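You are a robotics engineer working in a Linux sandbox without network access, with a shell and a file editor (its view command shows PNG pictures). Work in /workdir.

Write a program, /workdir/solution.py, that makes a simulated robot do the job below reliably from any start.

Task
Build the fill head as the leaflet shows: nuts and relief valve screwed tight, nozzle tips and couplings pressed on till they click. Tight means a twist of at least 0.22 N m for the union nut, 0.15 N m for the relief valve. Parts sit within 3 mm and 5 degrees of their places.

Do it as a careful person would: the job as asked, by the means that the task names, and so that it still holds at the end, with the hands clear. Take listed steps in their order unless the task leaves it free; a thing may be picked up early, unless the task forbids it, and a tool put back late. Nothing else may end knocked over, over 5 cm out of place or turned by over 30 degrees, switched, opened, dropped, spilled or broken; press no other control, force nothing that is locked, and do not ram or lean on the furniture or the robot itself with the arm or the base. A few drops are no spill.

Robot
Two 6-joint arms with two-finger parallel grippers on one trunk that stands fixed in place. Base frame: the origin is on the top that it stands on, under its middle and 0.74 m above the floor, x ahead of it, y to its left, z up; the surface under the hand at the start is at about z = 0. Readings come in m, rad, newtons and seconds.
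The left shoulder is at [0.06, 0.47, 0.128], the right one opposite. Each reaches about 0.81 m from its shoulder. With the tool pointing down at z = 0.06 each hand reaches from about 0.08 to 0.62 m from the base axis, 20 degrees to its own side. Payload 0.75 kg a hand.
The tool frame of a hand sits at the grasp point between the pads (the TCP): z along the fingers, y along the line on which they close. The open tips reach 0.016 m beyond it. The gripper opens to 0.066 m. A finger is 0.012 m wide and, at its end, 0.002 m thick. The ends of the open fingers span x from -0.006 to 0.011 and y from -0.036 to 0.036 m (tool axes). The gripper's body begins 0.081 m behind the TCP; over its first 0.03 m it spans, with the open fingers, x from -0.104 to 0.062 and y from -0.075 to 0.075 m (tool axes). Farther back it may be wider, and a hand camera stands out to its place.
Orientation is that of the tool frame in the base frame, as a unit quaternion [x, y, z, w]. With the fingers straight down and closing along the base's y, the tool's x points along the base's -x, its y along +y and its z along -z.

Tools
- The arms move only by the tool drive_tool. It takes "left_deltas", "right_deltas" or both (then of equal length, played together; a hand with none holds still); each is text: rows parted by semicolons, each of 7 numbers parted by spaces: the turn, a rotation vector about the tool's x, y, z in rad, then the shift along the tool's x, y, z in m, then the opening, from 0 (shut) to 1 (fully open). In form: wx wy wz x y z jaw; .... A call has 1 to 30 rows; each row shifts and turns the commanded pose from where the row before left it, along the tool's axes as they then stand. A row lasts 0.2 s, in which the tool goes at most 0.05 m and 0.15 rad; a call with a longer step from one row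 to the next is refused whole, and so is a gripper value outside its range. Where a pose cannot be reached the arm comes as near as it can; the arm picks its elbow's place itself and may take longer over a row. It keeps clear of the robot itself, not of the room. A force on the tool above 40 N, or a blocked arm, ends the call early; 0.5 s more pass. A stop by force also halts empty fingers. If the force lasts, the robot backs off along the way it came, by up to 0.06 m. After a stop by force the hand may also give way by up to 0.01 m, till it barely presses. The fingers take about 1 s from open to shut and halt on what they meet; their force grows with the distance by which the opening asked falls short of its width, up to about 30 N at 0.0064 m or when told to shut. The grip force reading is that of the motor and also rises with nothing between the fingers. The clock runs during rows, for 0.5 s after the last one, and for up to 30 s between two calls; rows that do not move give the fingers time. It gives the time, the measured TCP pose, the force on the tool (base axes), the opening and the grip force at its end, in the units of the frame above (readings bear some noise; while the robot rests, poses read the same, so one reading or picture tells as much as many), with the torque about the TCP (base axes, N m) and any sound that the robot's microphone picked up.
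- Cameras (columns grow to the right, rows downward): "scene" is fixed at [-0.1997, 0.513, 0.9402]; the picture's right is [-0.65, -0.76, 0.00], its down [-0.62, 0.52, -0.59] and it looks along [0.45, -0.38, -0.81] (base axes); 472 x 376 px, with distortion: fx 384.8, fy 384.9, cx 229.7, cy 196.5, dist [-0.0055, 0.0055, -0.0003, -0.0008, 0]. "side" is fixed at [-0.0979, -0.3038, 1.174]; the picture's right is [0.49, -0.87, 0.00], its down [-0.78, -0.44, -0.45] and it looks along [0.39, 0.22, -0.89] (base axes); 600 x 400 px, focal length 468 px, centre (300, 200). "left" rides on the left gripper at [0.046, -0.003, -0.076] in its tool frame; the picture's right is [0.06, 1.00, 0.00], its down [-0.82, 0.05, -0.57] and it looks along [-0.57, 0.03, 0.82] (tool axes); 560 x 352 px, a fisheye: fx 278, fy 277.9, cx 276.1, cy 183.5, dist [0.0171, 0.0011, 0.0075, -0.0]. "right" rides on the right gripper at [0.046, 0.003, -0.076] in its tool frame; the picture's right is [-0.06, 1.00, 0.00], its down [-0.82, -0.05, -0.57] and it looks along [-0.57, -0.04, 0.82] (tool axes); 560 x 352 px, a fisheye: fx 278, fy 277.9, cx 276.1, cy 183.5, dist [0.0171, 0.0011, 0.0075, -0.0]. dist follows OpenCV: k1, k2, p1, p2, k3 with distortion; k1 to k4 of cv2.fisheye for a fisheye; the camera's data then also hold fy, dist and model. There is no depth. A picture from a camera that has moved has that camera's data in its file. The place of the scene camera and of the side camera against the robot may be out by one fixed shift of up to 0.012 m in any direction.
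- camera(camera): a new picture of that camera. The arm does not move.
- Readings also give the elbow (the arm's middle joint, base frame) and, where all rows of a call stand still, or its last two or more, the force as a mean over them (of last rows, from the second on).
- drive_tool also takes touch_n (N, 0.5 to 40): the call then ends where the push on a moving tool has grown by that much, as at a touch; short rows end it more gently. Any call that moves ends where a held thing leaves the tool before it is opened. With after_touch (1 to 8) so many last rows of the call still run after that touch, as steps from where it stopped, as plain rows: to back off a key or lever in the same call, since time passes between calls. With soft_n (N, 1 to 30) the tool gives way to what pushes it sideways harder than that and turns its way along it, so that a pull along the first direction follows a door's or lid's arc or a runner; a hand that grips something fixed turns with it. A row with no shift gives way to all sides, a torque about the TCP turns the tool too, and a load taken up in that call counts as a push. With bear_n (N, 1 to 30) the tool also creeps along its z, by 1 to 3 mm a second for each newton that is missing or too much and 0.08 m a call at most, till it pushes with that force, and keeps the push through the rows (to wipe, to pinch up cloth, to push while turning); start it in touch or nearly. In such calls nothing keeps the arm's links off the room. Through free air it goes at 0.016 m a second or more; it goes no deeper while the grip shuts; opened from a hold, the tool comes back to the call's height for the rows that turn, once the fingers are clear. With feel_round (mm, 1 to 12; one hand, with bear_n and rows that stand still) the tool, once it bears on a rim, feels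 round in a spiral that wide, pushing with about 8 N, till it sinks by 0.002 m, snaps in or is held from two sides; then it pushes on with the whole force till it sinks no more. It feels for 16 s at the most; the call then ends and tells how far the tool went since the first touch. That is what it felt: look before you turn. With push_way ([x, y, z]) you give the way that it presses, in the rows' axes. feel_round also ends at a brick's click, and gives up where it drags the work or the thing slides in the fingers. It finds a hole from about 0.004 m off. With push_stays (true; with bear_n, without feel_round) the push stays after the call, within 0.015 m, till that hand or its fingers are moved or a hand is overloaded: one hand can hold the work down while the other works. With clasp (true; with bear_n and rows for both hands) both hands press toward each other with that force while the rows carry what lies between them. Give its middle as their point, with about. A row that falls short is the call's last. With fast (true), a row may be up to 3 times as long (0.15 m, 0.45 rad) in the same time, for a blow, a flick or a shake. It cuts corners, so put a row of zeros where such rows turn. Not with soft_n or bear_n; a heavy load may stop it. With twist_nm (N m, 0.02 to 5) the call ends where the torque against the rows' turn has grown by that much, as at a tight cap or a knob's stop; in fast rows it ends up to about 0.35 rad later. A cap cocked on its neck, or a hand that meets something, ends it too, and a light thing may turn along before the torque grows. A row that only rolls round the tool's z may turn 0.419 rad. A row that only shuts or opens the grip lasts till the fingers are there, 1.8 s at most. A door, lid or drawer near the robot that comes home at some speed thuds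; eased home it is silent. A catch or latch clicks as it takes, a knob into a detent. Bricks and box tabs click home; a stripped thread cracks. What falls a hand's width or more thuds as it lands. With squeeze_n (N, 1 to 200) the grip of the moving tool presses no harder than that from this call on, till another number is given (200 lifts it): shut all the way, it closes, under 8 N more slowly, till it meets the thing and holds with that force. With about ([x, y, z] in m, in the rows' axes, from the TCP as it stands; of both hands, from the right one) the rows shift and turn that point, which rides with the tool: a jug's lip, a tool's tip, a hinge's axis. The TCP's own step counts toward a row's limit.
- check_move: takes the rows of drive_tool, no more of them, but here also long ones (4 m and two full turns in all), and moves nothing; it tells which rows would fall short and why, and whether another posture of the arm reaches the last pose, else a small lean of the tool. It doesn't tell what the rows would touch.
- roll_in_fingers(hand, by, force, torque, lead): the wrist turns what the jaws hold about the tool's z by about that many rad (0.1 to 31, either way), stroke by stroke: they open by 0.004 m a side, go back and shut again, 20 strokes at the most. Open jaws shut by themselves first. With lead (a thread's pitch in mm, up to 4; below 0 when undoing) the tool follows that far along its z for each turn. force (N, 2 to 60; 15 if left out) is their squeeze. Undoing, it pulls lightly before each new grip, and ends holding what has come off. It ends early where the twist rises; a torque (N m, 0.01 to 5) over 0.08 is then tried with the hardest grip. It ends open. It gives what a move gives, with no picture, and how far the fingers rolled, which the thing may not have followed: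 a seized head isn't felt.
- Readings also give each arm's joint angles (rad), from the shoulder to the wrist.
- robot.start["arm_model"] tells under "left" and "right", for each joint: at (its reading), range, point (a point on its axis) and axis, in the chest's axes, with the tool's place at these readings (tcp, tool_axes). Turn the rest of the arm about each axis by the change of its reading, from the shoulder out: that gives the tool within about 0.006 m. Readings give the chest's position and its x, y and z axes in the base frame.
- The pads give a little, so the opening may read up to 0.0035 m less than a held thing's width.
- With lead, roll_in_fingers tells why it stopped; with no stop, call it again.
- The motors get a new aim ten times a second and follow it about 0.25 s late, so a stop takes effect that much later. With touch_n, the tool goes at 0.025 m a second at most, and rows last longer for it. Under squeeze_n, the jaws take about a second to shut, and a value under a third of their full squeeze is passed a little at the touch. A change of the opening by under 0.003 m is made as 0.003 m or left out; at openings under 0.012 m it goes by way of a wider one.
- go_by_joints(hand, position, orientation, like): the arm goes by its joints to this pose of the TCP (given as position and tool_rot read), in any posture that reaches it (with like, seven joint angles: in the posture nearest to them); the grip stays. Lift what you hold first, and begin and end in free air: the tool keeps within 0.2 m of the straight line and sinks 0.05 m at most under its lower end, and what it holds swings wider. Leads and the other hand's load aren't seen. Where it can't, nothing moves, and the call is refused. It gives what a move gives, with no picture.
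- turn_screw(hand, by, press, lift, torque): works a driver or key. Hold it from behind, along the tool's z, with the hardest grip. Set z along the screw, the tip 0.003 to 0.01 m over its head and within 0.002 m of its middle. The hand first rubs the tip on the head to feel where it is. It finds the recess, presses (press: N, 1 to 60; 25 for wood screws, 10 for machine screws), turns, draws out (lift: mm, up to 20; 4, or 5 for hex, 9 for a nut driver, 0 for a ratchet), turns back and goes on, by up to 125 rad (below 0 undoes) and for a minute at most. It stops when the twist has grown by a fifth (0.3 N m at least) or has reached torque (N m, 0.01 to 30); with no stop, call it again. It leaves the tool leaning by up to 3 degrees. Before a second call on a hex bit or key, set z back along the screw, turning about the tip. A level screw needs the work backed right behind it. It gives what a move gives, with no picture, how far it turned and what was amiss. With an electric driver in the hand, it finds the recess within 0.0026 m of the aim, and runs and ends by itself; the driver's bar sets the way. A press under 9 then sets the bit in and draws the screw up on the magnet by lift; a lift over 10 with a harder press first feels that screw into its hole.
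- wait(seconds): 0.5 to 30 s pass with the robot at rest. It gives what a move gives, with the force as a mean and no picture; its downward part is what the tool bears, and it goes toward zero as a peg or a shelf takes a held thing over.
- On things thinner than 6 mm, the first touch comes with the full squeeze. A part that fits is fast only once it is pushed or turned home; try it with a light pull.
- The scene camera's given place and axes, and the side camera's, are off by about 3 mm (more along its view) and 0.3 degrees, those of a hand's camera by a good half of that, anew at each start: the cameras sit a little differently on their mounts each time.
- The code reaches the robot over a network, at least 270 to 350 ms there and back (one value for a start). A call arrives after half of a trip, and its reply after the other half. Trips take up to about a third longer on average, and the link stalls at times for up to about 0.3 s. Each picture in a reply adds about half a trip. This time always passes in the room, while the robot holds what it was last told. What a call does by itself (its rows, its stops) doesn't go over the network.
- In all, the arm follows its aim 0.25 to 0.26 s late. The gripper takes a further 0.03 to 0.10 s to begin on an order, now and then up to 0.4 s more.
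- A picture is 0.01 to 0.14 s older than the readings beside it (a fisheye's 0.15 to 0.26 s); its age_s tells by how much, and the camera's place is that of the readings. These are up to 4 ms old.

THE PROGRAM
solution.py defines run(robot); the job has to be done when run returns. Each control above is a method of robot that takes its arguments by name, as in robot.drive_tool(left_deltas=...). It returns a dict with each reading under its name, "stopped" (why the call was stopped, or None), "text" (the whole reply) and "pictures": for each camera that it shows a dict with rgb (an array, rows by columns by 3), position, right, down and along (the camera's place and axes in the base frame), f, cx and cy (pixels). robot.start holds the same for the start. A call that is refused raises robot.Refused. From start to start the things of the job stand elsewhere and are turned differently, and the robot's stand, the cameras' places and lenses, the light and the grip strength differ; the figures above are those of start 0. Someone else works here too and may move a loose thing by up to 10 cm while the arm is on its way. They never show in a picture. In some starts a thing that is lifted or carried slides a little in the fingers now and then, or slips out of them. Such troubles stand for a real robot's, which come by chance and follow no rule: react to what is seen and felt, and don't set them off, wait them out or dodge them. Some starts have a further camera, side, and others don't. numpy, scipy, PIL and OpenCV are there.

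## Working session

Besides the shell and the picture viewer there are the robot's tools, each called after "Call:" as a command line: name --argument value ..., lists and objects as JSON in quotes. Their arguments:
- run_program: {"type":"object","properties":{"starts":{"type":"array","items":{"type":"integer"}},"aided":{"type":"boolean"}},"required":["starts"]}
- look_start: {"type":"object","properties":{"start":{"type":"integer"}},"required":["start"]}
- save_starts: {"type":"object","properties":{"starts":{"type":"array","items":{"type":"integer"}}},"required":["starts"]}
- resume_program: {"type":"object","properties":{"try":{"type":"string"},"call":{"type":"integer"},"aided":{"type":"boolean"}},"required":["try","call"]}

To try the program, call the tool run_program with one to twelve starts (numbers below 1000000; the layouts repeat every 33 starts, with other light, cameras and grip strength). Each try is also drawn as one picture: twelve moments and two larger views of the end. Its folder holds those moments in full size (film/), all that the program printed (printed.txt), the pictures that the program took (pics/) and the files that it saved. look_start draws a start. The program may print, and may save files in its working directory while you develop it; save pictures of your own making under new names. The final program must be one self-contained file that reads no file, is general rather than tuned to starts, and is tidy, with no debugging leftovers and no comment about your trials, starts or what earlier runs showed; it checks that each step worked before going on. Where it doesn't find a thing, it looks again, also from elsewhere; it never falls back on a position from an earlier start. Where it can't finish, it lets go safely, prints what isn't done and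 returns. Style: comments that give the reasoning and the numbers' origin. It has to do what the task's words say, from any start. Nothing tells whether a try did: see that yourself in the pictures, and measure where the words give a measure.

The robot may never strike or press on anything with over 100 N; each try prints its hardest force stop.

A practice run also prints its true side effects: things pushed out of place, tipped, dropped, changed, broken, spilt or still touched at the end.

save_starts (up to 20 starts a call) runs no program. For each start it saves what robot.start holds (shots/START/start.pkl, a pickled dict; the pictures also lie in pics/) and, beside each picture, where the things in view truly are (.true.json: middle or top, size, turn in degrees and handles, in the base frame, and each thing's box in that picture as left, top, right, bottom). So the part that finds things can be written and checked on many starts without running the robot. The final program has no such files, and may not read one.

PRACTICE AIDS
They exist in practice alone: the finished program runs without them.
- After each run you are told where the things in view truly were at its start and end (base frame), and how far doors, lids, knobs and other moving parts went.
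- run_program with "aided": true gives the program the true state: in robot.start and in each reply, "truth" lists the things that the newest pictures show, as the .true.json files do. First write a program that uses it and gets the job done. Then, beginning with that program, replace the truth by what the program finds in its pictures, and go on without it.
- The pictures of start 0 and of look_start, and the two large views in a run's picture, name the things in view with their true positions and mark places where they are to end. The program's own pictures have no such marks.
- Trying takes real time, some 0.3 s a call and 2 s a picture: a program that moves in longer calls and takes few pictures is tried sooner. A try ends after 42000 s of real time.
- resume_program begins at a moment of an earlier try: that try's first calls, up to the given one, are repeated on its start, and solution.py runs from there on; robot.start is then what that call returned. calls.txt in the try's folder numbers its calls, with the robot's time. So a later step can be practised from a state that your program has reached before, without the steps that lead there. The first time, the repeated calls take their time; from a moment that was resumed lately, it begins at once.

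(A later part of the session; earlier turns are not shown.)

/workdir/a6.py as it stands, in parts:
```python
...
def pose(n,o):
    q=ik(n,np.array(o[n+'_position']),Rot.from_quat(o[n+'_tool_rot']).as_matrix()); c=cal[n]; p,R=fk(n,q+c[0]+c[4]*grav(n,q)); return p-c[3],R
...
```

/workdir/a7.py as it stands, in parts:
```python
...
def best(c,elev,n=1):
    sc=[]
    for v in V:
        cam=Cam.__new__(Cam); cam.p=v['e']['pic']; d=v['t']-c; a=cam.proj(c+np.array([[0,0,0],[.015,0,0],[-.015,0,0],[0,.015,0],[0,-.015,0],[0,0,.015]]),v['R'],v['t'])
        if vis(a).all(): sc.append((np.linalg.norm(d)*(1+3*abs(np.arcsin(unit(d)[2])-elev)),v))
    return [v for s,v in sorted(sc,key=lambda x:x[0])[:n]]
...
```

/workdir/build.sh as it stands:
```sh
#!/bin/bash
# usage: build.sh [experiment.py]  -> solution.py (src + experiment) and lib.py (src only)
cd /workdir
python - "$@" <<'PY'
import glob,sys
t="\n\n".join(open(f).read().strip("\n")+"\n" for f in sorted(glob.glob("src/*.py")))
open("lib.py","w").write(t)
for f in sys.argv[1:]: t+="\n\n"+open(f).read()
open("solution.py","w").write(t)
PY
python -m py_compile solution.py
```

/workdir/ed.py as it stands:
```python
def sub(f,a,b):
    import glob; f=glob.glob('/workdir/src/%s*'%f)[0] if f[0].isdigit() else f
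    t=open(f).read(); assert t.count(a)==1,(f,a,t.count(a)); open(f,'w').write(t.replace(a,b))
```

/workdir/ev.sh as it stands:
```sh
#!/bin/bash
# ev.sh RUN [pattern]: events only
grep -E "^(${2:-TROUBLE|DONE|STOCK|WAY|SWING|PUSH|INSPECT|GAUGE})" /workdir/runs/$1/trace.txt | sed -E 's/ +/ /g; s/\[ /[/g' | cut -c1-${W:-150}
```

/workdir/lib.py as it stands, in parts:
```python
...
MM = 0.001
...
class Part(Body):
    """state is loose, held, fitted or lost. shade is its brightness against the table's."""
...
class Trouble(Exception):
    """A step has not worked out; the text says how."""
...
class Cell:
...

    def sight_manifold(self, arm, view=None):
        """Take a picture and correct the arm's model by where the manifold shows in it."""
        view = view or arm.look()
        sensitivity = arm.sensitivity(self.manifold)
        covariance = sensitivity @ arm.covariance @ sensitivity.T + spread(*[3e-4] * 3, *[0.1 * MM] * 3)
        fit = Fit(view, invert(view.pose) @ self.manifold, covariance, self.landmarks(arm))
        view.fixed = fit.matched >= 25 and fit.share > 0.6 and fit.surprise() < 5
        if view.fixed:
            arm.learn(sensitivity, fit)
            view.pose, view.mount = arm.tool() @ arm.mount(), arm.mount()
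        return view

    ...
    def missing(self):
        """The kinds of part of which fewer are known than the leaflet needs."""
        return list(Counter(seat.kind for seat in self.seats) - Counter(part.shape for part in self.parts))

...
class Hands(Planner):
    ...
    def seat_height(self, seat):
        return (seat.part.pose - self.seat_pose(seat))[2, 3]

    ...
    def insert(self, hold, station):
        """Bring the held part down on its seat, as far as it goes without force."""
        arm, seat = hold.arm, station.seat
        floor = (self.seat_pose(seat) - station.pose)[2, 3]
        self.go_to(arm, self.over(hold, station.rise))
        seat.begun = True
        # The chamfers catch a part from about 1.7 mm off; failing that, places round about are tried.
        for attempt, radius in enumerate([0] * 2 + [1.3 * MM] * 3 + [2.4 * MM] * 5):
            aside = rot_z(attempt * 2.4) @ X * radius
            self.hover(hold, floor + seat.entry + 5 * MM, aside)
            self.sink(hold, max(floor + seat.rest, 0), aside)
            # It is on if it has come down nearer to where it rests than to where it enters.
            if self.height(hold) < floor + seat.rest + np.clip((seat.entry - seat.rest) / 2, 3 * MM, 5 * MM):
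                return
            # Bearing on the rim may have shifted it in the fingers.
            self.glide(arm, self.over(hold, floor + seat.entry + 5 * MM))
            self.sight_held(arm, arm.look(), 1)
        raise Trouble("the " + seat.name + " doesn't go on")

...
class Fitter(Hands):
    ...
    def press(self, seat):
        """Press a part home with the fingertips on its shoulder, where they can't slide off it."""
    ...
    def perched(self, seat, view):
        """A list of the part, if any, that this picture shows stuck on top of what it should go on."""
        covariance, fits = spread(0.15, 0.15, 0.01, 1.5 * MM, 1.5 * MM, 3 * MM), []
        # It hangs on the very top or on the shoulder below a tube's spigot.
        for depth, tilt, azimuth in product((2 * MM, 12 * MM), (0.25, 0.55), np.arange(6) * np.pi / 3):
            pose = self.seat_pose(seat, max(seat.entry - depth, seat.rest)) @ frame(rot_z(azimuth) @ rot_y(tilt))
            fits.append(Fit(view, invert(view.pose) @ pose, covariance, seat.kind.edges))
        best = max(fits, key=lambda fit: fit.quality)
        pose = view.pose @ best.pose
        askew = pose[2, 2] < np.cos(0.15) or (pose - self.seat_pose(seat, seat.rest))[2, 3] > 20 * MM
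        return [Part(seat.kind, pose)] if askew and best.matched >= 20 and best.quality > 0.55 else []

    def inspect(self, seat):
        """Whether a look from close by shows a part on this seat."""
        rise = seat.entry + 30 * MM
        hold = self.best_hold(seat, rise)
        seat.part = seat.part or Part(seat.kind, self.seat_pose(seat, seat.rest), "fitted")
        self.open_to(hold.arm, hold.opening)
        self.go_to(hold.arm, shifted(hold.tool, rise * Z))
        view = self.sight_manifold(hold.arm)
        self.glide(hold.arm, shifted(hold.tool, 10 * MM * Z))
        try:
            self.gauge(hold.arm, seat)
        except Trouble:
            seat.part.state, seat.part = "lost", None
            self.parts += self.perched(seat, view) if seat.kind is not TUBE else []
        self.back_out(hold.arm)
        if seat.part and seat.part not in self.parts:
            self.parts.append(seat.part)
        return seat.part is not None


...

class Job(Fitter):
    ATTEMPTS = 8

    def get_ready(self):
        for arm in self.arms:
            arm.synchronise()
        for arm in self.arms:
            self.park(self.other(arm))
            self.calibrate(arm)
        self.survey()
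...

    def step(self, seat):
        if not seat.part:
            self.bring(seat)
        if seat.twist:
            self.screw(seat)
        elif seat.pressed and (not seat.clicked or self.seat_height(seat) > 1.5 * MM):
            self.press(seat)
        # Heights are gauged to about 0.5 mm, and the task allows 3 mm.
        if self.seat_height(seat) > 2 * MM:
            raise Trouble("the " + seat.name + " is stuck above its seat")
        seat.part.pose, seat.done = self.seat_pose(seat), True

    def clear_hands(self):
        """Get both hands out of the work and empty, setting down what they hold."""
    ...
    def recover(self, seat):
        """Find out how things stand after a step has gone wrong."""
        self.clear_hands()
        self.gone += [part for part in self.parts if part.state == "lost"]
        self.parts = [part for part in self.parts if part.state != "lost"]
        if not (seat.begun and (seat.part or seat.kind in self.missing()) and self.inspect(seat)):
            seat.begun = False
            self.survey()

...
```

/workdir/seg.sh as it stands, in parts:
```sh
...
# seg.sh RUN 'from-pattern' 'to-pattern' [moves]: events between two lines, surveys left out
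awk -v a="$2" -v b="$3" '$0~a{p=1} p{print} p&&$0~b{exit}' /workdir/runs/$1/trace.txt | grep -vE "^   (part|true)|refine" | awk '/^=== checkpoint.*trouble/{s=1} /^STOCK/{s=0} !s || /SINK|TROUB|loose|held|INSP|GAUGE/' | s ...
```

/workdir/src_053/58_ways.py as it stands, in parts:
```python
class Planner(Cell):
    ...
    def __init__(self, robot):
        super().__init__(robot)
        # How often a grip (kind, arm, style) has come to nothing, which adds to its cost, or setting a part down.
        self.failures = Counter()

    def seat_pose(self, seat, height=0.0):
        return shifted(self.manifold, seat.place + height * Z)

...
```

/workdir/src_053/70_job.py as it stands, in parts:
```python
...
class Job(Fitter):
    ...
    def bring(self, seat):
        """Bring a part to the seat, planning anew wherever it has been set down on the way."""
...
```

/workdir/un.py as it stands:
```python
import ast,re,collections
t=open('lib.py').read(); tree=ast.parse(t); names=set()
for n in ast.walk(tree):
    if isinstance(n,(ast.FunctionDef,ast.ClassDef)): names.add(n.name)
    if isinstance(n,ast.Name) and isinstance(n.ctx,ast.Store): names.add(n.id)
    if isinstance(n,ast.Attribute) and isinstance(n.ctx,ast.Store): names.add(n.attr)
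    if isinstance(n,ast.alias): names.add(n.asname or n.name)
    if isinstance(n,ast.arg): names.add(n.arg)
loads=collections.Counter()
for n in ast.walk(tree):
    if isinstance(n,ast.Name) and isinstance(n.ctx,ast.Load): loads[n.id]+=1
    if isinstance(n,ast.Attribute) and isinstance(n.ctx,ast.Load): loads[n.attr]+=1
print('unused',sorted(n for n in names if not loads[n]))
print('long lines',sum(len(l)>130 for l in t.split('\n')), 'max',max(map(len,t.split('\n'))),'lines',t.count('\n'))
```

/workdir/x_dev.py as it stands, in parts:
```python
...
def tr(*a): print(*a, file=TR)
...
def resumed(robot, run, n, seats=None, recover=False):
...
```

```bash
cd /workdir; f() { sed -E 's/ +/ /g; s/\[ /[/g; s/sight_manifold/M/; s/ Mz [-0-9.]+//; s/ stops so far: [0-9]*, the hardest at [0-9]* N//' | grep -v ' M n' | cut -c1-130; }; n=$(grep -n "DONE nozzle tip 2" runs/048_start36/trace.txt | cut -d: -f1); sed -n "$((n-62)),${n}p" runs/048_start36/trace.txt | f | tail -56; echo; grep -n "PUSH\|heard\|DONE nozzle\|GAUGE nozzle\|TROUBLE" runs/045_start27/trace.txt | f | tail -24
```

```text
 v433 fit_of n49 sh0.78 q0.76 d [0.1 1.3 -4.6] ax [-0.3 -0. 0. ]
 1721 3760s r [107 -235 21] off [-1.3 -0.4 -0.4] w27.6 g0 F [1 2 5]
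 1722 3762s r [109 -233 22] off [1.3 1.2 0.1] w27.6 g0 F [1 1 4]
 1723 3763s r [108 -234 22] off [0.3 0.1 0.7] w27.6 g0 F [1 2 5]
 1724 3765s r [108 -235 18] off [0.3 -0.6 0.2] w27.6 g0 F [1 3 4]
 1725 3766s r [108 -236 17] off [-0. -1.2 -1. ] w16.8 g33 F [1 -1 4]
 1726 3769s r [106 -234 57] off [-2.1 0.2 -0.8] w16.8 g33 F [1 -1 -6]
 v434 held n38 q0.86/0.86 pad [0.1 -0.1 0.1] lean 0.0 
 1728 3776s r [340 47 186] off [0.6 -1.1 -4.3] w16.7 g33 F [9 16 4]
 1729 3777s r [341 48 181] off [1.2 -0. 0.4] w16.7 g33 F [8 13 3]
 v435 held n32 q0.68/0.78 
 1731 3779s r [340 48 182] off [0.3 0.1 2. ] w16.7 g33 F [3 6 -1]
 1732 3781s r [340 48 175] off [-0. 0. 0.3] w16.7 g33 F [10 17 4]
 1733 3782s r [340 48 174] off [-0.1 -0.3 5.7] w16.7 g33 F [9 13 6]
 1734 3783s r [340 48 174] off [-0.1 -0.3 5.7] w16.7 g33 F [8 13 5]
SINK nozzle tip 9.0 of 7.0 F4
 1735 3784s r [340 47 171] off [-0.3 -1.1 -1.5] w16.7 g33 F [8 20 10]
 1736 3786s r [339 46 170] off [-0.6 -2.7 -0.1] w16.7 g33 F [10 22 16]
 1737 3787s r [339 46 170] off [-1.1 -4. 0.9] w16.7 g33 F [-1 6 8]
 1738 3788s r [339 46 170] off [-1.3 -5.6 1. ] w16.7 g33 F [-1 9 12]
 1739 3790s r [339 46 170] off [-1.4 -7.2 1. ] w16.7 g33 F [-3 5 15]
 1740 3791s r [339 45 169] off [-1.3 -9.5 0.1] w16.8 g33 F [-6 2 14]
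 1741 3792s r [339 44 168] off [-1. -10. 0.3] w16.7 g33 F [3 17 24]
 1742 3793s r [340 41 158] off [-0.6 -13.6 -7.8] w15.7 g33 F [1 14 22]
 1743 3796s r [340 41 156] off [-0.1 -7.4 -1.5] w15.6 g33 F [3 -2 6] heard: snap
PUSH clicked False
 1744 3797s r [340 45 159] off [0.5 -2.7 0.9] w27.6 g0 F [2 0 0]
 1745 3798s r [341 47 179] off [1.4 -1.4 4.3] w27.6 g0 F [-3 -4 -6]
 v436 gauge n59 sh1.00 q0.96 d [-0.1 -0.2 -5.3] ax [-0.3 -4.2 -0.2]
GAUGE nozzle tip 2 [-0.1 -0.2 1.7] ax [-0.3 -4.2]
 1747 3801s r [342 46 188] off [0.6 -0.3 -2.3] w27.6 g0 F [-2 -4 -6]
 1748 3806s r [299 -599 273] off [-1.4 1.2 2.7] w27.6 g0 F [9 -3 5]
 1749 3811s l [343 51 213] off [1.2 -0.8 -0.1] w12.0 g0 F [-8 13 -7]
 1751 3814s l [342 52 199] off [-0.5 -0.3 1.4] w12.0 g0 F [9 -13 5]
 1753 3816s l [341 51 198] off [-1. -0.6 0.1] w12.0 g0 F [10 -13 5]
 1754 3817s l [343 53 196] off [1. 1.1 -1.8] w12.0 g0 F [9 -10 3]
 1755 3819s l [342 52 200] off [-0.3 0. 2.1] w12.0 g0 F [3 -4 -1]
 1756 3820s l [341 51 192] off [-0.8 -0.8 -0.4] w12.0 g0 F [9 -12 5]
 1757 3822s l [341 52 189] off [-1. 0.3 -2.1] w12.0 g0 F [3 -4 4]
 1758 3823s l [341 51 185] off [-0.8 -0.1 -2.5] w12.2 g1 F [-1 0 4]
 1759 3825s l [342 51 183] off [-0.3 -0.1 -0.6] w13.3 g6 F [3 -4 14]
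 1760 3826s l [342 51 183] off [-0. -0.1 1. ] w13.2 g6 F [3 -4 18]
 1761 3827s l [342 51 183] off [0.4 0.1 0.8] w13.3 g7 F [-1 -1 18]
 1762 3829s l [342 51 183] off [0.7 0.3 1. ] w13.4 g7 F [-2 2 18]
 1763 3830s l [341 51 182] off [0.7 0.4 0.2] w13.9 g8 F [-2 0 21]
 1764 3832s l [341 51 182] off [0.9 0.4 0.7] w14.3 g14 F [-5 4 22]
 1765 3834s l [342 51 189] off [0. 0. 0.] w10.3 g0 F [-4 5 -4] stopped in row 5 (left hand): the held thing left the tool; the com
PUSH clicked False
 1766 3836s l [342 51 213] off [-0.1 -0.1 -0.5] w10.3 g0 F [-8 12 -6]
 1767 3838s l [343 54 209] off [1.8 0.5 0.5] w28.3 g0 F [8 -11 4]
 1769 3841s l [339 53 179] off [-1.8 -0.6 0.5] w28.3 g0 F [6 -10 3]
 v440 gauge n66 sh1.00 q0.94 d [0.1 0.1 -2.3] ax [0.9 -0.6 -0. ]
GAUGE nozzle tip 2 [0.1 0.1 -0.6] ax [0.9 -0.6]
 1771 3844s l [339 54 210] off [0.2 0.8 1. ] w28.3 g0 F [0 1 -5]
INSPECT True
DONE nozzle tip 2 1771 3844s cpu 234 mem 475

2559:DONE nozzle tip 4 1390 3071s cpu 179 mem 283
2611:TROUBLE the nozzle tip has slipped out of the fingers < check_load send follow push fit
2612: 1432 3152s l [281 2 146] off [0. 0. 0.] w0.0 g26 F [-1 0 2] heard: snap stopped in row 2 (left hand): the held thing left th
2622:GAUGE nozzle tip 3 [-0.6 -0.5 1.1] ax [1.4 -2.1]
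2645:PUSH clicked False
2652:GAUGE nozzle tip 3 [-0.7 -0.9 0.7] ax [0.3 0.3]
2655:DONE nozzle tip 3 1466 3213s cpu 189 mem 283
2707: 1509 3297s l [288 50 169] off [-0. 0.1 -3.4] w16.6 g33 F [3 -3 15] heard: snap
2713:PUSH clicked True
2718:GAUGE nozzle tip 2 [-0.6 0.7 1.8] ax [0.3 0.1]
2737:PUSH clicked True
2744:GAUGE nozzle tip 2 [-0.7 0.7 1.7] ax [0.4 0.2]
2747:DONE nozzle tip 2 1541 3341s cpu 197 mem 283
2795: 1579 3419s l [288 119 168] off [-0.5 0.1 -1.8] w16.8 g33 F [1 2 17] heard: snap
2802:PUSH clicked True
2807:GAUGE nozzle tip 1 [-0.4 0.1 1.6] ax [0.5 -0.4]
2829:PUSH clicked True
2836:GAUGE nozzle tip 1 [-0.5 0.1 1.6] ax [0.5 -0.1]
2839:DONE nozzle tip 1 1615 3470s cpu 204 mem 283
2900:TROUBLE the coupling has slipped out of the fingers < check_load send follow travel go_to
3159: 1852 3929s r [234 -52 69] off [0.7 -0.4 -1.7] w23.4 g32 F [2 6 24] heard: snap
3163:PUSH clicked True
3225: 1907 4036s l [231 89 61] off [-6.4 0.7 -4.6] w23.7 g33 F [14 -7 28] heard: snap
3227:PUSH clicked True
```

```bash
cd /workdir; grep -n "shade" src/*.py; grep -n "class Part" -A42 src/25_things.py; grep -n "class Seat" -A32 src/25_things.py; grep -n "def shade_of" -A14 src/35_plan.py
```

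```text
src/25_things.py:213:    """state is loose, held, fitted or lost. shade is its brightness against the table's."""
src/25_things.py:217:        self.state, self.shade = state, 1.0
src/35_plan.py:117:def shade_of(part, views):
src/50_cell.py:247:                part.shade = shade_of(part, views)
src/58_ways.py:95:            parts.sort(key=lambda part: -part.shade)
src/58_ways.py:96:            told = len(parts) < 2 or parts[0].shade > 1.3 * parts[1].shade
212:class Part(Body):
213-    """state is loose, held, fitted or lost. shade is its brightness against the table's."""
214-
215-    def __init__(self, kind, pose, state="loose"):
216-        super().__init__(kind, pose)
217-        self.state, self.shade = state, 1.0
218-
219-    def middle(self):
220-        return apply(self.pose, self.shape.length / 2 * Z)
221-
222-    def edges(self, eye):
223-        return self.shape.edges(eye, abs(self.pose[2, 2]) < 0.8)
224-
225-    def doubt(self, shift):
226-        """The spread of its pose. If it leans on something, its tilt and height are in doubt too."""
227-        lean = np.arccos(self.pose[2, 2].clip(-1, 1))
228-        propped = abs(np.r_[self.shape.rests, 0] - lean).min() > 0.05
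229-        return resting_spread(self.pose, self.middle(), shift, 0.12, *[1.5 * MM, 0.05] * bool(propped))
230-
231-    def turned_over(self):
232-        return Part(self.shape, self.pose @ frame(rot_y(np.pi), self.shape.length * Z))
233-
234-
235-def unhidden(edges_from, pose, bodies, grow=1.5 * MM):
236-    """The edges of a model at this pose, less those behind or right beside these bodies."""
237-    def visible(eye):
238-        edges = edges_from(eye)
239-        eye, points = apply(pose, eye), apply(pose, edges[:, :3])
240-        points = points + unit(eye - points) * 3 * grow
241-        hidden = np.zeros(len(edges), bool)
242-        for body in bodies:
243-            hidden |= body.blocks(eye, points, grow)
244-        return edges[~hidden]
245-    return visible
117:class Seat:
118-    """Where a part belongs: place is that of its foot in the manifold's axes.
119-
120-    Above that, its foot meets the top of what it goes on at entry, and till it is screwed or
121-    pressed home it stays at rest. twist (N m) is what makes a screwed part tight.
122-    """
123-
124-    def __init__(self, name, kind, base, height, entry, rest=0.0, twist=0.0):
125-        self.name, self.kind, self.place = name, kind, base + height * MM * Z
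126-        self.entry, self.rest, self.twist = entry * MM, rest * MM, twist
127-        self.pressed = bool(rest and not twist)
128-        self.part, self.begun, self.clicked, self.done = None, False, False, False
129-
130-
131-def leaflet_steps():
132-    """The seats in the leaflet's order. The rack stands on the left, so the far port comes first."""
133-    ports = list(enumerate(PORT_PLACES, 1))[::-1]
134-    return [Seat("relief valve", VALVE, STUD_PLACE, 4.3, 11.2, 4.5, 0.15),
135-            *(Seat(f"fill tube {k}", TUBE, place, 3.5, 10.5) for k, place in ports),
136-            *(Seat(f"union nut {k}", NUT, place, 5, 111, 6, 0.22) for k, place in ports),
137-            *(Seat(f"can bell {k}", BELL, place, 23, 92.5) for k, place in ports),
138-            *(Seat(f"nozzle tip {k}", TIP, place, 105, 10.5, 7) for k, place in ports),
139-            Seat("grey coupling on GAS", COUPLING, GAS_PLACE, 5, 15.5, 6),
140-            Seat("black coupling on BEER", COUPLING, BEER_PLACE, 5, 15.5, 6)]
141-
142-
143-def block_edges(box, eye):
144-    """The outline of a bright block on the dark table."""
145-    found = []
146-    for across, lengthwise in ((X, Y), (Y, X), (-X, Y), (-Y, X)):
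147-        half, out = box.high @ lengthwise * lengthwise, abs(box.high @ across)
148-        # A side face that shows may look like the top or mirror the table, so either of its
149-        # edges may be the clear one; seen at a graze the two can't be told apart.
117:def shade_of(part, views):
118-    """A part's brightness against the rest of the picture, which is mostly table."""
119-    axis = apply(part.pose, np.linspace(0.1, 0.6, 6)[:, None] * part.shape.length * Z)
120-    return np.median([sample(view.rgb, view.pixels(axis)).mean(1) / np.median(view.rgb[view.free > 0].mean(1))
121-                      for view in best_views(views, part.middle(), 5)])
122-
123-
124-def identify(plan, blob, kinds, views, others):
125-    """The parts of these kinds, in resting poses, that a blob may be; each with its clarity."""
126-    hue = plan.hue(blob)
127-    guesses = sorted(((match, kind, pose) for kind in kinds if kind.hue == hue for match, pose in plan.guesses(blob, kind)),
128-                     key=lambda guess: -guess[0])
129-    parts, matches = [], []
130-    for match, kind, pose in guesses:
131-        if match < max(0.4, guesses[0][0] - 0.15) or len(parts) == 5:
```

```bash
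cd /workdir; grep -n "begun" src/*.py x_dev.py; cp -r src src_055; cat > e24.py <<'EOF'
from ed import sub
sub('25', '''    def __init__(self, kind, pose, state="loose"):
        super().__init__(kind, pose)
        self.state, self.shade = state, 1.0
''', '''    def __init__(self, kind, pose, state="loose", shade=1.0):
        super().__init__(kind, pose)
        self.state, self.shade = state, shade
''')
sub('25', '''        self.part, self.begun, self.clicked, self.done = None, False, False, False
''', '''        self.brought = self.part = None     # the part that was last brought here; the one known to be on it
        self.clicked = self.done = False
''')
sub('60', "seat.begun = True", "seat.brought = arm.held")
sub('65', '''        return [Part(seat.kind, pose)] if askew and best.matched >= 20 and best.quality > 0.55 else []
''', '''        return [Part(seat.kind, pose, "loose", seat.brought.shade)] if askew and best.matched >= 20 and best.quality > 0.55 else []
''')
sub('65', '''Part(seat.kind, self.seat_pose(seat, seat.rest), "fitted")''', '''Part(seat.kind, self.seat_pose(seat, seat.rest), "fitted", seat.brought.shade)''')
sub('70', '''        if not (seat.begun and (seat.part or seat.kind in self.missing()) and self.inspect(seat)):
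            seat.begun = False
''', '''        if not (seat.brought and (seat.part or seat.kind in self.missing()) and self.inspect(seat)):
            seat.brought = None
''')
sub('70', '''    def step(self, seat):
        if not seat.part:
''', '''    def step(self, seat):
        if seat.part and seat.pressed and not seat.clicked and self.seat_height(seat) > SEATED:
            # It has jammed askew, where more force seldom helps, so it is taken off and put on anew.
            seat.part.state, seat.part = "loose", None
        if not seat.part:
''')
sub('70', '''        # Heights are gauged to about 0.5 mm, and the task allows 3 mm.
        if self.seat_height(seat) > 2 * MM:
''', '''        if self.seat_height(seat) > SEATED:
''')
sub('70', '''class Job(Fitter):
''', '''# Heights are gauged to about 0.5 mm, and the task allows 3 mm.
SEATED = 2 * MM


class Job(Fitter):
''')
sub('65', '''        askew = pose[2, 2] < np.cos(0.15) or (pose - self.seat_pose(seat, seat.rest))[2, 3] > 20 * MM
        return [Part(seat.kind, pose, "loose", seat.brought.shade)] if askew and best.matched >= 20 and best.quality > 0.55 else []
''', '''        askew = pose[2, 2] < np.cos(0.15) or (pose - self.seat_pose(seat, seat.rest))[2, 3] > 20 * MM
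        seen = best.matched >= 20 and best.quality > 0.55
        return [Part(seat.kind, pose, "loose", seat.brought.shade)] if askew and seen else []
''')
EOF
python e24.py; ./build.sh x_dev.py; python un.py; sed -n 1,40p src/58_ways.py; grep -h "coupling" runs/055*/trace.txt | grep -i "shade\|^ *coupling" | head -20; grep -n "def restore" -A22 x_dev.py
```

```text
src/25_things.py:128:        self.part, self.begun, self.clicked, self.done = None, False, False, False
src/60_hands.py:169:        seat.begun = True
src/70_job.py:75:        if not (seat.begun and (seat.part or seat.kind in self.missing()) and self.inspect(seat)):
src/70_job.py:76:            seat.begun = False
x_dev.py:33:    for s, new in zip(c.seats, leaflet_steps()): s.__dict__.update({k: v for k, v in new.__dict__.items() if k not in ('part', 'done', 'begun', 'clicked') or k not in s.__dict__})
unused ['_']
long lines 0 max 129 lines 2316
class Planner(Cell):
    RISE = 40 * MM      # over a loose part: the fingers then clear its neighbours, and it fills the picture

    def __init__(self, robot):
        super().__init__(robot)
        # How often a grip (kind, arm, style) has come to nothing, which adds to its cost, or setting a part down.
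        self.failures = Counter()

    def seat_pose(self, seat, height=0.0):
        return shifted(self.manifold, seat.place + height * Z)

    def bare_spots(self, part):
        """Places on the table with room for a part and the fingers, spread out, the most useful first."""
        grid = np.array(list(product(np.arange(0.1, 0.5, 0.02), np.arange(-0.5, 0.5, 0.02), [10 * MM])))
        room = np.min([body.distance(grid) for body in self.bodies([part])], 0) - part.shape.length / 2
        free = (room > 25 * MM) & (np.min([norm(grid - arm.shoulder) for arm in self.arms], 0) > 0.27)
        grid, room = grid[free], room[free]
        # Both arms reach best in the middle, in front of the manifold.
        worth = np.minimum(room, 60 * MM) * 4 - norm(grid - 0.18 * X)
        spots = []
        for spot in grid[np.argsort(-worth)]:
            if all(norm(spot - other) > 0.05 + 0.12 * abs(spot[1]) for other in spots):
                spots.append(spot)
        return spots

    def stops(self, part, space, rests, seat=None):
        """Stations at which a part may wait: a tube in a free port, anything on the table."""
        kind = part.shape
        for other in self.seats if kind is TUBE else ():
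            inside = self.seat_pose(other, 30 * MM)[None, :3, 3]
            taken = any(each.distance(inside)[0] < 0 for each in self.parts if each.state != "held")
            if other.kind is TUBE and other is not seat and not taken:
                yield self.seat_station(other, space)
        for spot, rest in product(self.bare_spots(part), rests):
            for yaw in np.arange(12) * 5 * np.pi / 6 if rest else [0]:
                yield Station(self, space, kind, kind.resting(rest, yaw, spot), self.RISE)

    def seat_station(self, seat, space, rise=None):
        height = 0 if seat.pressed else seat.rest
        return Station(self, space, seat.kind, self.seat_pose(seat, height), rise or seat.entry - height + 15 * MM, seat)
   part coupling [ 157. -317.   12.] tilt 95 shade 1.12
   part coupling [ 264. -456.   12.] tilt 95 shade 0.58
   part coupling [ 397. -468.   12.] tilt 96 shade 1.49
   part coupling [ 222. -317.   12.] tilt 96 shade 0.51
   part coupling [ 231. -490.   12.] tilt 96 shade 1.33
   part coupling [ 125. -293.   11.] tilt 95 shade 0.49
   part coupling [ 231. -490.   12.] tilt 97 shade 1.33
   part coupling [ 125. -293.   11.] tilt 96 shade 0.49
   part coupling [ 231. -491.   12.] tilt 98 shade 1.33
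   part coupling [ 125. -293.   10.] tilt 96 shade 0.49
   part coupling [368. -60.  12.] tilt 96 shade 1.04
   part coupling [403.  19.  12.] tilt 95 shade 0.57
   part coupling [233.  12.  12.] tilt 95 shade 1.03
   part coupling [ 387. -129.   11.] tilt 95 shade 0.50
   part coupling [233.  12.  12.] tilt 95 shade 1.03
   part coupling [139. -42.  12.] tilt 96 shade 0.50
   part coupling [ 295. -395.   12.] tilt 96 shade 1.57
   part coupling [ 229. -279.   11.] tilt 95 shade 0.58
   part coupling [ 228. -406.   12.] tilt 96 shade 1.37
   part coupling [ 277. -222.   12.] tilt 95 shade 0.62
26:def restore(robot, run, n):
27-    robot.n = n
28-    class U(pickle.Unpickler):
29-        def persistent_load(self, k): return robot if k == 'ROBOT' else globals()[k]
30-    c = U(open(glob.glob('/workdir/runs/%s/ck_%04d_*' % (run, n))[0], 'rb')).load()
31-    c.__class__ = globals().get('Job', Fitter)
32-    if not hasattr(c, 'seats'): c.seats = leaflet_steps()
33-    for s, new in zip(c.seats, leaflet_steps()): s.__dict__.update({k: v for k, v in new.__dict__.items() if k not in ('part', 'done', 'begun', 'clicked') or k not in s.__dict__})
34-    for a in c.arms:
35-        a.jaw_sent = a.jaw
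36-        for k, v in dict(thrust=0, above=None, opening=FULL_OPENING, clicked=False, grip=None, style=Style(0)).items(): a.__dict__.setdefault(k, v)
37-    c.failures = Counter()
38-    for k, v in dict(gone=[], failures=Counter(), rng=np.random.default_rng(0)).items(): c.__dict__.setdefault(k, v)
39-    for p in c.parts: p.state = p.state.replace('racked', 'loose')
40-    for s in c.seats: s.done = s.done or bool(s.part and 'ck' not in c.__dict__)
41-    return c
42-def dump(cell):
43-    pickle.dump(dict(log=LOG, manifold=cell.manifold, moves=MOVES), open('log.pkl', 'wb'))
44-def extra(r):
45-    return ' '.join(l for l in r['text'].split('\n') if not l.startswith(('t:', 'left_', 'right_', 'chest', 'left joints', 'right joints')))[:700]
46-_send = Arm.send
47-def _logged_send(self, commands, **k):
48-    q0, c0 = self.q, self.command; ok = None
```

```bash
cd /workdir; cat > e25.py <<'EOF'
from ed import sub
sub('70', '''        if seat.part and seat.pressed and not seat.clicked and self.seat_height(seat) > SEATED:
            # It has jammed askew, where more force seldom helps, so it is taken off and put on anew.
            seat.part.state, seat.part = "loose", None
''', '')
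sub('70', '''            self.press(seat)
''', '''            self.press(seat)
            if not seat.clicked and self.seat_height(seat) > SEATED:
                # It has jammed askew, where more force seldom helps, so it is taken off and put on anew.
                seat.part.state, seat.part = "loose", None
                self.bring(seat)
                if not seat.clicked:
                    raise Trouble("the " + seat.name + " doesn't click")
''')
EOF
python e25.py; sed -i "s/('part', 'done', 'begun', 'clicked')/('part', 'done', 'brought', 'clicked')/" x_dev.py; sed -n 38,72p src/70_job.py; ls runs/055_start84 | grep ck_ | tail -8; ls runs/053_start74 | grep ck_ | tail -12; cat x_e.py; sed -n 12,25p x_dev.py
```

```text
        if seat.pressed:
            self.push(arm, seat, self.over(hold, 0), arm.grip[:3, 3])
        seat.part = self.let_go(hold, "fitted")
        if seat.pressed:    # the pads may have slid down the part, and would hide it
            seat.part.pose = self.seat_pose(seat, seat.rest * (not seat.clicked))
            self.glide(arm, self.over(hold, 10 * MM))
        self.gauge(arm, seat)
        self.back_out(arm)

    def step(self, seat):
        if not seat.part:
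            self.bring(seat)
        if seat.twist:
            self.screw(seat)
        elif seat.pressed and (not seat.clicked or self.seat_height(seat) > 1.5 * MM):
            self.press(seat)
            if not seat.clicked and self.seat_height(seat) > SEATED:
                # It has jammed askew, where more force seldom helps, so it is taken off and put on anew.
                seat.part.state, seat.part = "loose", None
                self.bring(seat)
                if not seat.clicked:
                    raise Trouble("the " + seat.name + " doesn't click")
        if self.seat_height(seat) > SEATED:
            raise Trouble("the " + seat.name + " is stuck above its seat")
        seat.part.pose, seat.done = self.seat_pose(seat), True

    def clear_hands(self):
        """Get both hands out of the work and empty, setting down what they hold."""
        for arm in self.arms:
            self.back_out(arm)
            if arm.held:
                style = arm.style if arm.style.share else Style(np.arctan2(arm.grip[0, 2], -arm.grip[2, 2]))
                stops = self.stops(arm.held, Space(self.bodies([arm.held])), [*arm.held.shape.rests, 0])
                stops = (stop for stop in stops if stop.hold(arm, style))
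                # A place that has come to nothing is passed over the next time.
ck_0924_can_bell_2.pkl
ck_0967_can_bell_1.pkl
ck_1039_nozzle_tip_4.pkl
ck_1107_nozzle_tip_3.pkl
ck_1156_nozzle_tip_2.pkl
ck_1214_nozzle_tip_1.pkl
ck_1291_grey_coupling_on_GAS.pkl
ck_1366_black_coupling_on_BEER.pkl
ck_0950_can_bell_2.pkl
ck_1012_can_bell_1.pkl
ck_1061_nozzle_tip_4.pkl
ck_1135_trouble.pkl
ck_1168_trouble.pkl
ck_1201_trouble.pkl
ck_1235_trouble.pkl
ck_1272_nozzle_tip_3.pkl
ck_1349_nozzle_tip_2.pkl
ck_1395_nozzle_tip_1.pkl
ck_1460_grey_coupling_on_GAS.pkl
ck_1512_black_coupling_on_BEER.pkl
def run(robot): resumed(robot,'053_start74',1061)
    def __init__(self, robot, n=0): self.r, self.n, self.start, self.Refused = robot, n, robot.start, robot.Refused
    def __getattr__(self, name):
        f = getattr(self.r, name)
        def call(**k):
            self.n += 1
            return f(**k)
        return call
def checkpoint(cell, tag):
    cell.ck = 1
    names = {id(v): k for k, v in globals().items() if isinstance(v, (type, Turned, Box, Hull)) or type(v).__name__ == 'Kind'}
    class P(pickle.Pickler):
        def persistent_id(self, o): return 'ROBOT' if isinstance(o, Proxy) else names.get(id(o))
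    with open('ck_%04d_%s.pkl' % (cell.robot.n, tag.replace(' ', '_')), 'wb') as f: P(f).dump(cell)
    tr('=== checkpoint', cell.robot.n, tag)
```

```bash
cd /workdir; cat > x_e.py <<'EOF'
_press0, _push0, _restore0, SKIP = Job.press, Job.push, restore, {('nozzle tip 3', 'push'), ('nozzle tip 2', 'push'), ('nozzle tip 2', 'press')}
def _once(key):
    new = key not in SKIP; SKIP.add(key)
    if new: tr('SKIP', key)
    return new
Job.press = lambda self, seat: None if _once((seat.name, 'press')) else _press0(self, seat)
Job.push = lambda self, arm, seat, *a: None if _once((seat.name, 'push')) else _push0(self, arm, seat, *a)
def restore(*a):
    job = _restore0(*a)
    for s in job.seats: s.brought = s.part
    return job
def run(robot): resumed(robot, '053_start74', 1135, recover=True)
EOF
./build.sh x_dev.py x_e.py; python un.py; python - <<'EOF'
from off import *
import pickle
EOF
grep -n "checkpoint 1135" -B8 runs/053_start74/trace.txt | cut -c1-120
```

```text
unused ['_']
long lines 0 max 129 lines 2319
1802-    v193 sight_manifold n67 sh0.97 q0.89 d [-0.4 -0.6 -0.2] ax [ 0.   0.1 -0. ]
1803-  1133 2299s r [329 -14 179] off [-0.1  0.1  0.4] w28.0 g0 F [ 8 14  3] Mz -0.01 
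1804-    v194 sight_manifold n65 sh0.98 q0.87 d [-0.1  0.4 -0. ] ax [ 0.  -0.1 -0. ]
1805-    v194 gauge n49 sh0.72 q0.60 d [0.4 0.7 0.5] ax [-1.  -3.8 -0.1]
1806-GAUGE nozzle tip 3 [0.4 0.7 3.4] ax [-1.  -3.8]
1807-  1135 2301s r [329 -14 211] off [ 0.2 -0.   2.1] w28.0 g0 F [ -7 -12  -6] Mz -0.06 
1808-INSPECT True
1809-TROUBLE the nozzle tip 3 is stuck above its seat < step assemble run run <module>
1810:=== checkpoint 1135 trouble
```

Call:
resume_program --try "053_start74" --call 1135

```text
start 74: the program ran to its end; ended at 2987 s after 391 calls; force stops 0; side effects: none; picture: runs/056_start74/film.png
truly, at the start (base frame, m): fill tube middle [0.31, 0.411, 0.066], turned -95.0 degrees; can bell middle [0.523, -0.429, 0.015], turned 24.0 degrees; fill tube middle [0.306, 0.367, 0.066], turned -95.0 degrees; can bell middle [0.328, -0.242, 0.015], turned 70.0 degrees; fill tube middle [0.303, 0.322, 0.066], turned -95.0 degrees; can bell middle [0.403, 0.085, 0.015], turned 47.0 degrees; fill tube middle [0.299, 0.277, 0.066], turned -95.0 degrees; can bell middle [0.202, -0.353, 0.015], turned -95.0 degrees; union nut middle [0.453, 0.171, 0.009], turned 126.0 degrees; nozzle tip middle [0.124, -0.178, 0.009], turned -116.0 degrees; union nut middle [0.382, 0.23, 0.009], turned -164.0 degrees; nozzle tip middle [0.469, -0.189, 0.009], turned 176.0 degrees; union nut middle [0.16, 0.235, 0.009], turned -58.0 degrees; nozzle tip middle [0.434, -0.108, 0.009], turned -42.0 degrees; union nut middle [0.213, 0.412, 0.009], turned 168.0 degrees; nozzle tip middle [0.304, -0.427, 0.009], turned -40.0 degrees
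truly, at the end (base frame, m): fill tube middle [0.332, 0.125, 0.102], turned -124.0 degrees; can bell middle [0.332, 0.125, 0.081], turned 152.0 degrees; fill tube middle [0.332, 0.055, 0.102], turned -143.0 degrees; can bell middle [0.332, -0.085, 0.081], turned 93.0 degrees; fill tube middle [0.332, -0.015, 0.102], turned -147.0 degrees; can bell middle [0.331, -0.015, 0.081], turned 90.0 degrees; fill tube middle [0.332, -0.085, 0.102], turned -170.0 degrees; can bell middle [0.332, 0.055, 0.081], turned 151.0 degrees; union nut middle [0.332, -0.085, 0.057], turned -153.0 degrees; nozzle tip middle [0.332, 0.055, 0.16], turned -153.0 degrees; union nut middle [0.332, -0.015, 0.057], turned -98.0 degrees; nozzle tip middle [0.332, -0.016, 0.161], turned 81.0 degrees; union nut middle [0.332, 0.055, 0.057], turned -68.0 degrees; nozzle tip middle [0.332, -0.086, 0.16], turned -11.0 degrees; union nut middle [0.332, 0.125, 0.057], turned -75.0 degrees; nozzle tip middle [0.332, 0.125, 0.16], turned -6.0 degrees
nozzle tip 3 the nozzle tip 3 doesn't click
```

```bash
cd /workdir; rm -rf runs/056*/pics; sed -i 's/ stops so far: [0-9]*, the hardest at [0-9]* N//' runs/056*/trace.txt; ./ev.sh 056_start74 'TROUBLE|DONE|PUSH|INSPECT|GAUGE|SKIP|WAY'; awk '/^WAY nozzle tip 3/{p=1} /^DONE nozzle tip 3/{p=0} p' runs/056_start74/trace.txt | grep -v "sight_manifold" | sed -E 's/ +/ /g; s/\[ /[/g; s/ Mz [-0-9.]+//' | cut -c1-110 | head -75
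```

```text
GAUGE nozzle tip 3 [0.6 0.8 3.1] ax [-1.1 -3.9]
INSPECT True
SKIP ('nozzle tip 3', 'press')
WAY nozzle tip 3 [328. -15. 163.] r-12(1.5+1.4)
PUSH clicked False
GAUGE nozzle tip 3 [0. -0. 2.6] ax [-0.9 -1. ]
TROUBLE the nozzle tip 3 doesn't click < step resumed run <module> _run_code
GAUGE nozzle tip 3 [0. -0. 2.3] ax [-0.6 -0.4]
INSPECT True
PUSH clicked True
GAUGE nozzle tip 3 [-0.4 -0. 0.4] ax [4.2 -1.9]
INSPECT True
DONE nozzle tip 3 1203 2401s cpu 6 mem 110
WAY nozzle tip 2 [120. -178. 9.] r90(1.1+1.0) > l-52(2.9+2.5) > l0(0.7+1.2)
WAY nozzle tip 2 [206. 17. 10.] l-52(2.9+2.5) > l0(0.7+1.2)
WAY nozzle tip 2 [200. 79. 13.] l0(0.5+1.2)
PUSH clicked True
GAUGE nozzle tip 2 [0. 0.1 0.4] ax [0.8 -0.3]
DONE nozzle tip 2 1278 2537s cpu 20 mem 110
WAY nozzle tip 1 [298. -427. 9.] r-52(2.3+2.7) > l0(0.7+1.0)
WAY nozzle tip 1 [100. 179. 12.] l0(0.6+1.0)
SKIP ('nozzle tip 1', 'push')
GAUGE nozzle tip 1 [-0. 0.2 7.8] ax [0.2 -0.1]
SKIP ('nozzle tip 1', 'press')
WAY nozzle tip 1 [328. 125. 168.] l0(0.7+1.0)
PUSH clicked True
GAUGE nozzle tip 1 [-0.2 0.1 0.2] ax [0.6 -0. ]
DONE nozzle tip 1 1345 2657s cpu 27 mem 110
WAY grey coupling on GAS [163. -42. 13.] l-90(0.6+0.5) > r37(4.9+1.9) > r0(0.5+2.3)
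WAY grey coupling on GAS [161. -21. 14.] r37(5.1+1.9) > r0(0.5+2.3)
WAY grey coupling on GAS [160. -160. 24.] r0(0.4+2.3)
SKIP ('grey coupling on GAS', 'push')
GAUGE grey coupling on GAS [0.3 -0.6 6.7] ax [-0. -0.2]
SKIP ('grey coupling on GAS', 'press')
WAY grey coupling on GAS [277. -51. 79.] r12(1.1+2.1)
PUSH clicked True
GAUGE grey coupling on GAS [0.6 -0.5 1.1] ax [-1.9 1.1]
DONE grey coupling on GAS 1448 2842s cpu 46 mem 116
WAY black coupling on BEER [122. 80. 13.] r37(3.3+2.0) > l0(0.6+2.3)
WAY black coupling on BEER [160. -61. 25.] l0(0.3+2.3)
SKIP ('black coupling on BEER', 'push')
GAUGE black coupling on BEER [0.7 -0.4 7. ] ax [0.4 -0.1]
SKIP ('black coupling on BEER', 'press')
WAY black coupling on BEER [278. 90. 79.] l12(0.9+2.1)
PUSH clicked True
GAUGE black coupling on BEER [0.3 -0.1 1.4] ax [-1.2 -1.3]
DONE black coupling on BEER 1524 2978s cpu 57 mem 117
WAY nozzle tip 3 [328. -15. 163.] r-12(1.5+1.4)
 1141 2310s r [329 -15 210] off [-0. -0.3 -1.4] w28.0 g0 F [8 12 5] 
 v2 fit_of n59 sh1.00 q0.98 d [-0.5 -0.9 3.4] ax [-4.6 -7.6 -1.3]
 v2 fit_of n48 sh0.79 q0.79 d [-1.9 -3. -3.2] ax [4.8 7.9 1.4]
 1143 2313s r [329 -16 177] off [0.8 0.8 -1.8] w28.0 g0 F [7 12 3] 
 1144 2315s r [328 -17 179] off [0.1 -0.1 0.5] w28.0 g0 F [1 2 4] 
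 1145 2316s r [328 -16 176] off [0.4 0.2 1.5] w28.0 g0 F [1 1 4] 
 1146 2317s r [328 -16 176] off [-0.2 0.4 1.2] w16.5 g32 F [-1 -1 5] 
 1147 2320s r [327 -17 216] off [-0.7 -0.6 1.3] w16.5 g32 F [-6 -10 -6] 
 v3 held n41 q0.54/0.47 pad [-0.5 -0.2 1.3] lean -9.6 
 1149 2322s r [329 -12 198] off [-0.2 0.4 1.9] w16.5 g32 F [-8 -16 -6] 
 1150 2323s r [328 -12 184] off [-1. 0.1 -2.2] w16.5 g32 F [10 17 5] 
 v4 held n52 q0.76/0.76 
 1152 2326s r [331 -13 190] off [1.7 -0.8 3.9] w16.5 g32 F [9 15 5] 
 1153 2327s r [330 -13 186] off [0.6 -0.3 -0.6] w16.5 g32 F [9 15 5] 
 1154 2329s r [329 -13 181] off [-0.4 -0.3 -4.7] w16.5 g32 F [10 17 5] 
 1155 2331s r [329 -12 186] off [-0.7 0.6 -0.4] w16.5 g32 F [10 17 4] 
 1156 2332s r [331 -12 189] off [1.3 0.7 2.4] w16.5 g31 F [6 12 2] 
 1157 2334s r [327 -12 183] off [-2.1 0.2 -2.7] w16.5 g32 F [10 17 4] 
 1158 2336s r [330 -13 188] off [0.3 -1. 2.4] w16.5 g32 F [8 12 4] 
 1159 2337s r [330 -13 181] off [0.6 -0.1 0.4] w16.5 g32 F [9 16 4] 
 1160 2338s r [329 -12 178] off [0.1 0.3 4.1] w16.5 g32 F [9 16 7] 
SINK nozzle tip 7.3 of 7.0 F7
 1161 2340s r [329 -12 175] off [-0.2 0.2 -1.6] w16.5 g32 F [9 17 14] 
 1162 2341s r [329 -12 175] off [-0.1 -0. 0.9] w16.5 g32 F [6 12 12] 
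 1163 2342s r [329 -12 174] off [-0.1 -0.4 -0.1] w16.5 g32 F [10 16 18] 
 1164 2343s r [329 -13 174] off [-0.2 -0.2 0.8] w16.5 g32 F [9 15 20] 
 1165 2344s r [329 -13 174] off [-0.1 -0.1 0.9] w16.5 g31 F [7 14 24] 
 1166 2346s r [329 -13 174] off [-0.1 -0.2 0.8] w16.3 g32 F [8 15 25] 
 1167 2347s r [329 -13 173] off [0.2 -0.2 0.4] w16.3 g32 F [1 4 21] 
 1168 2348s r [328 -14 168] off [-0.7 -0.7 -4.1] w15.8 g32 F [8 14 29] 
 1169 2349s r [328 -14 165] off [-0. -0.4 -2.2] w15.8 g32 F [5 11 25] 
 1170 2351s r [329 -14 164] off [-0.7 -1.1 -0.6] w15.8 g32 F [-9 -13 -1] 
PUSH clicked False
 1171 2353s r [330 -12 164] off [0.4 0.4 -0.3] w27.8 g0 F [-6 -10 -2] 
 1172 2354s r [330 -11 182] off [1. 1.1 1. ] w27.8 g0 F [-8 -15 -7] 
 v5 gauge n60 sh1.00 q0.97 d [0. -0. -4.4] ax [-0.9 -1. -0. ]
GAUGE nozzle tip 3 [0. -0. 2.6] ax [-0.9 -1. ]
 1174 2356s r [330 -11 196] off [-0. 0.1 -0.4] w27.8 g0 F [-8 -14 -7] 
TROUBLE the nozzle tip 3 doesn't click < step resumed run <module> _run_code
=== checkpoint 1174 trouble
 1175 2359s r [328 -14 209] off [-0.7 -0.5 0.2] w27.8 g0 F [8 14 4] 
 1177 2361s r [328 -14 178] off [-0.6 -0.1 -0.8] w27.8 g0 F [8 14 4] 
 v7 gauge n66 sh1.00 q0.96 d [0. -0. -0.3] ax [-0.6 -0.4 -0. ]
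GAUGE nozzle tip 3 [0. -0. 2.3] ax [-0.6 -0.4]
 1179 2364s r [329 -15 210] off [0.6 -0.4 0.5] w27.8 g0 F [-7 -12 -6] 
INSPECT True
 1180 2367s r [329 -12 215] off [-0.8 -0. 1.5] w11.8 g0 F [-8 -14 -7] 
 1182 2369s r [329 -12 196] off [-0.8 0.4 -2.2] w11.8 g0 F [11 18 6] 
 1184 2371s r [329 -12 199] off [-1. -0.3 0.8] w11.8 g0 F [-2 -4 -5] 
 1185 2372s r [331 -13 196] off [1.5 -1.1 -1.5] w11.8 g0 F [11 18 7] 
 1186 2374s r [332 -12 202] off [1.7 -0.4 3.9] w11.8 g0 F [6 9 2] 
 1187 2376s r [329 -11 194] off [-0.4 0.9 -4.1] w11.8 g0 F [10 19 6] 
 1188 2377s r [330 -12 198] off [-0.1 -0.3 -0.1] w11.8 g0 F [11 18 7] 
 1189 2379s r [330 -12 192] off [0.2 0.3 0.3] w11.8 g0 F [11 18 6] 
 1190 2380s r [329 -13 189] off [-0.8 -1.2 -2.3] w11.8 g0 F [4 6 5] 
 1191 2382s r [328 -11 189] off [-1.6 1.8 0.9] w11.4 g0 F [-7 -10 0] 
 1192 2383s r [329 -11 188] off [1.1 0.2 0.1] w11.4 g0 F [6 12 19] heard: snap
 1193 2384s r [329 -11 188] off [-0.1 0. 0.9] w11.4 g0 F [-4 -4 10] 
 1194 2385s r [329 -11 188] off [-0. 0. 0.9] w11.4 g0 F [4 11 22] 
 1195 2387s r [328 -11 188] off [-0.1 0. 0.9] w11.4 g0 F [-2 0 18] 
 1196 2388s r [328 -11 187] off [-0.3 -0.3 0.7] w11.4 g0 F [6 15 29] 
 1197 2390s r [329 -12 189] off [-0.9 -0. 1.5] w11.5 g0 F [-1 1 -2] 
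PUSH clicked True
 1198 2391s r [329 -12 214] off [0.3 -0.2 0.8] w11.5 g0 F [-9 -14 -6] 
 1199 2394s r [327 -15 208] off [-1. 0.5 -0.9] w27.5 g0 F [6 12 4] 
 1201 2397s r [327 -16 179] off [-0.4 -0.3 0.9] w27.5 g0 F [1 0 4] 
 v11 gauge n62 sh0.98 q0.93 d [-0.4 -0. 0.4] ax [4.2 -1.9 -0.2]
GAUGE nozzle tip 3 [-0.4 -0. 0.4] ax [4.2 -1.9]
 1203 2401s r [329 -16 209] off [1. 0.8 -0.1] w27.5 g0 F [1 1 -6] 
INSPECT True
```

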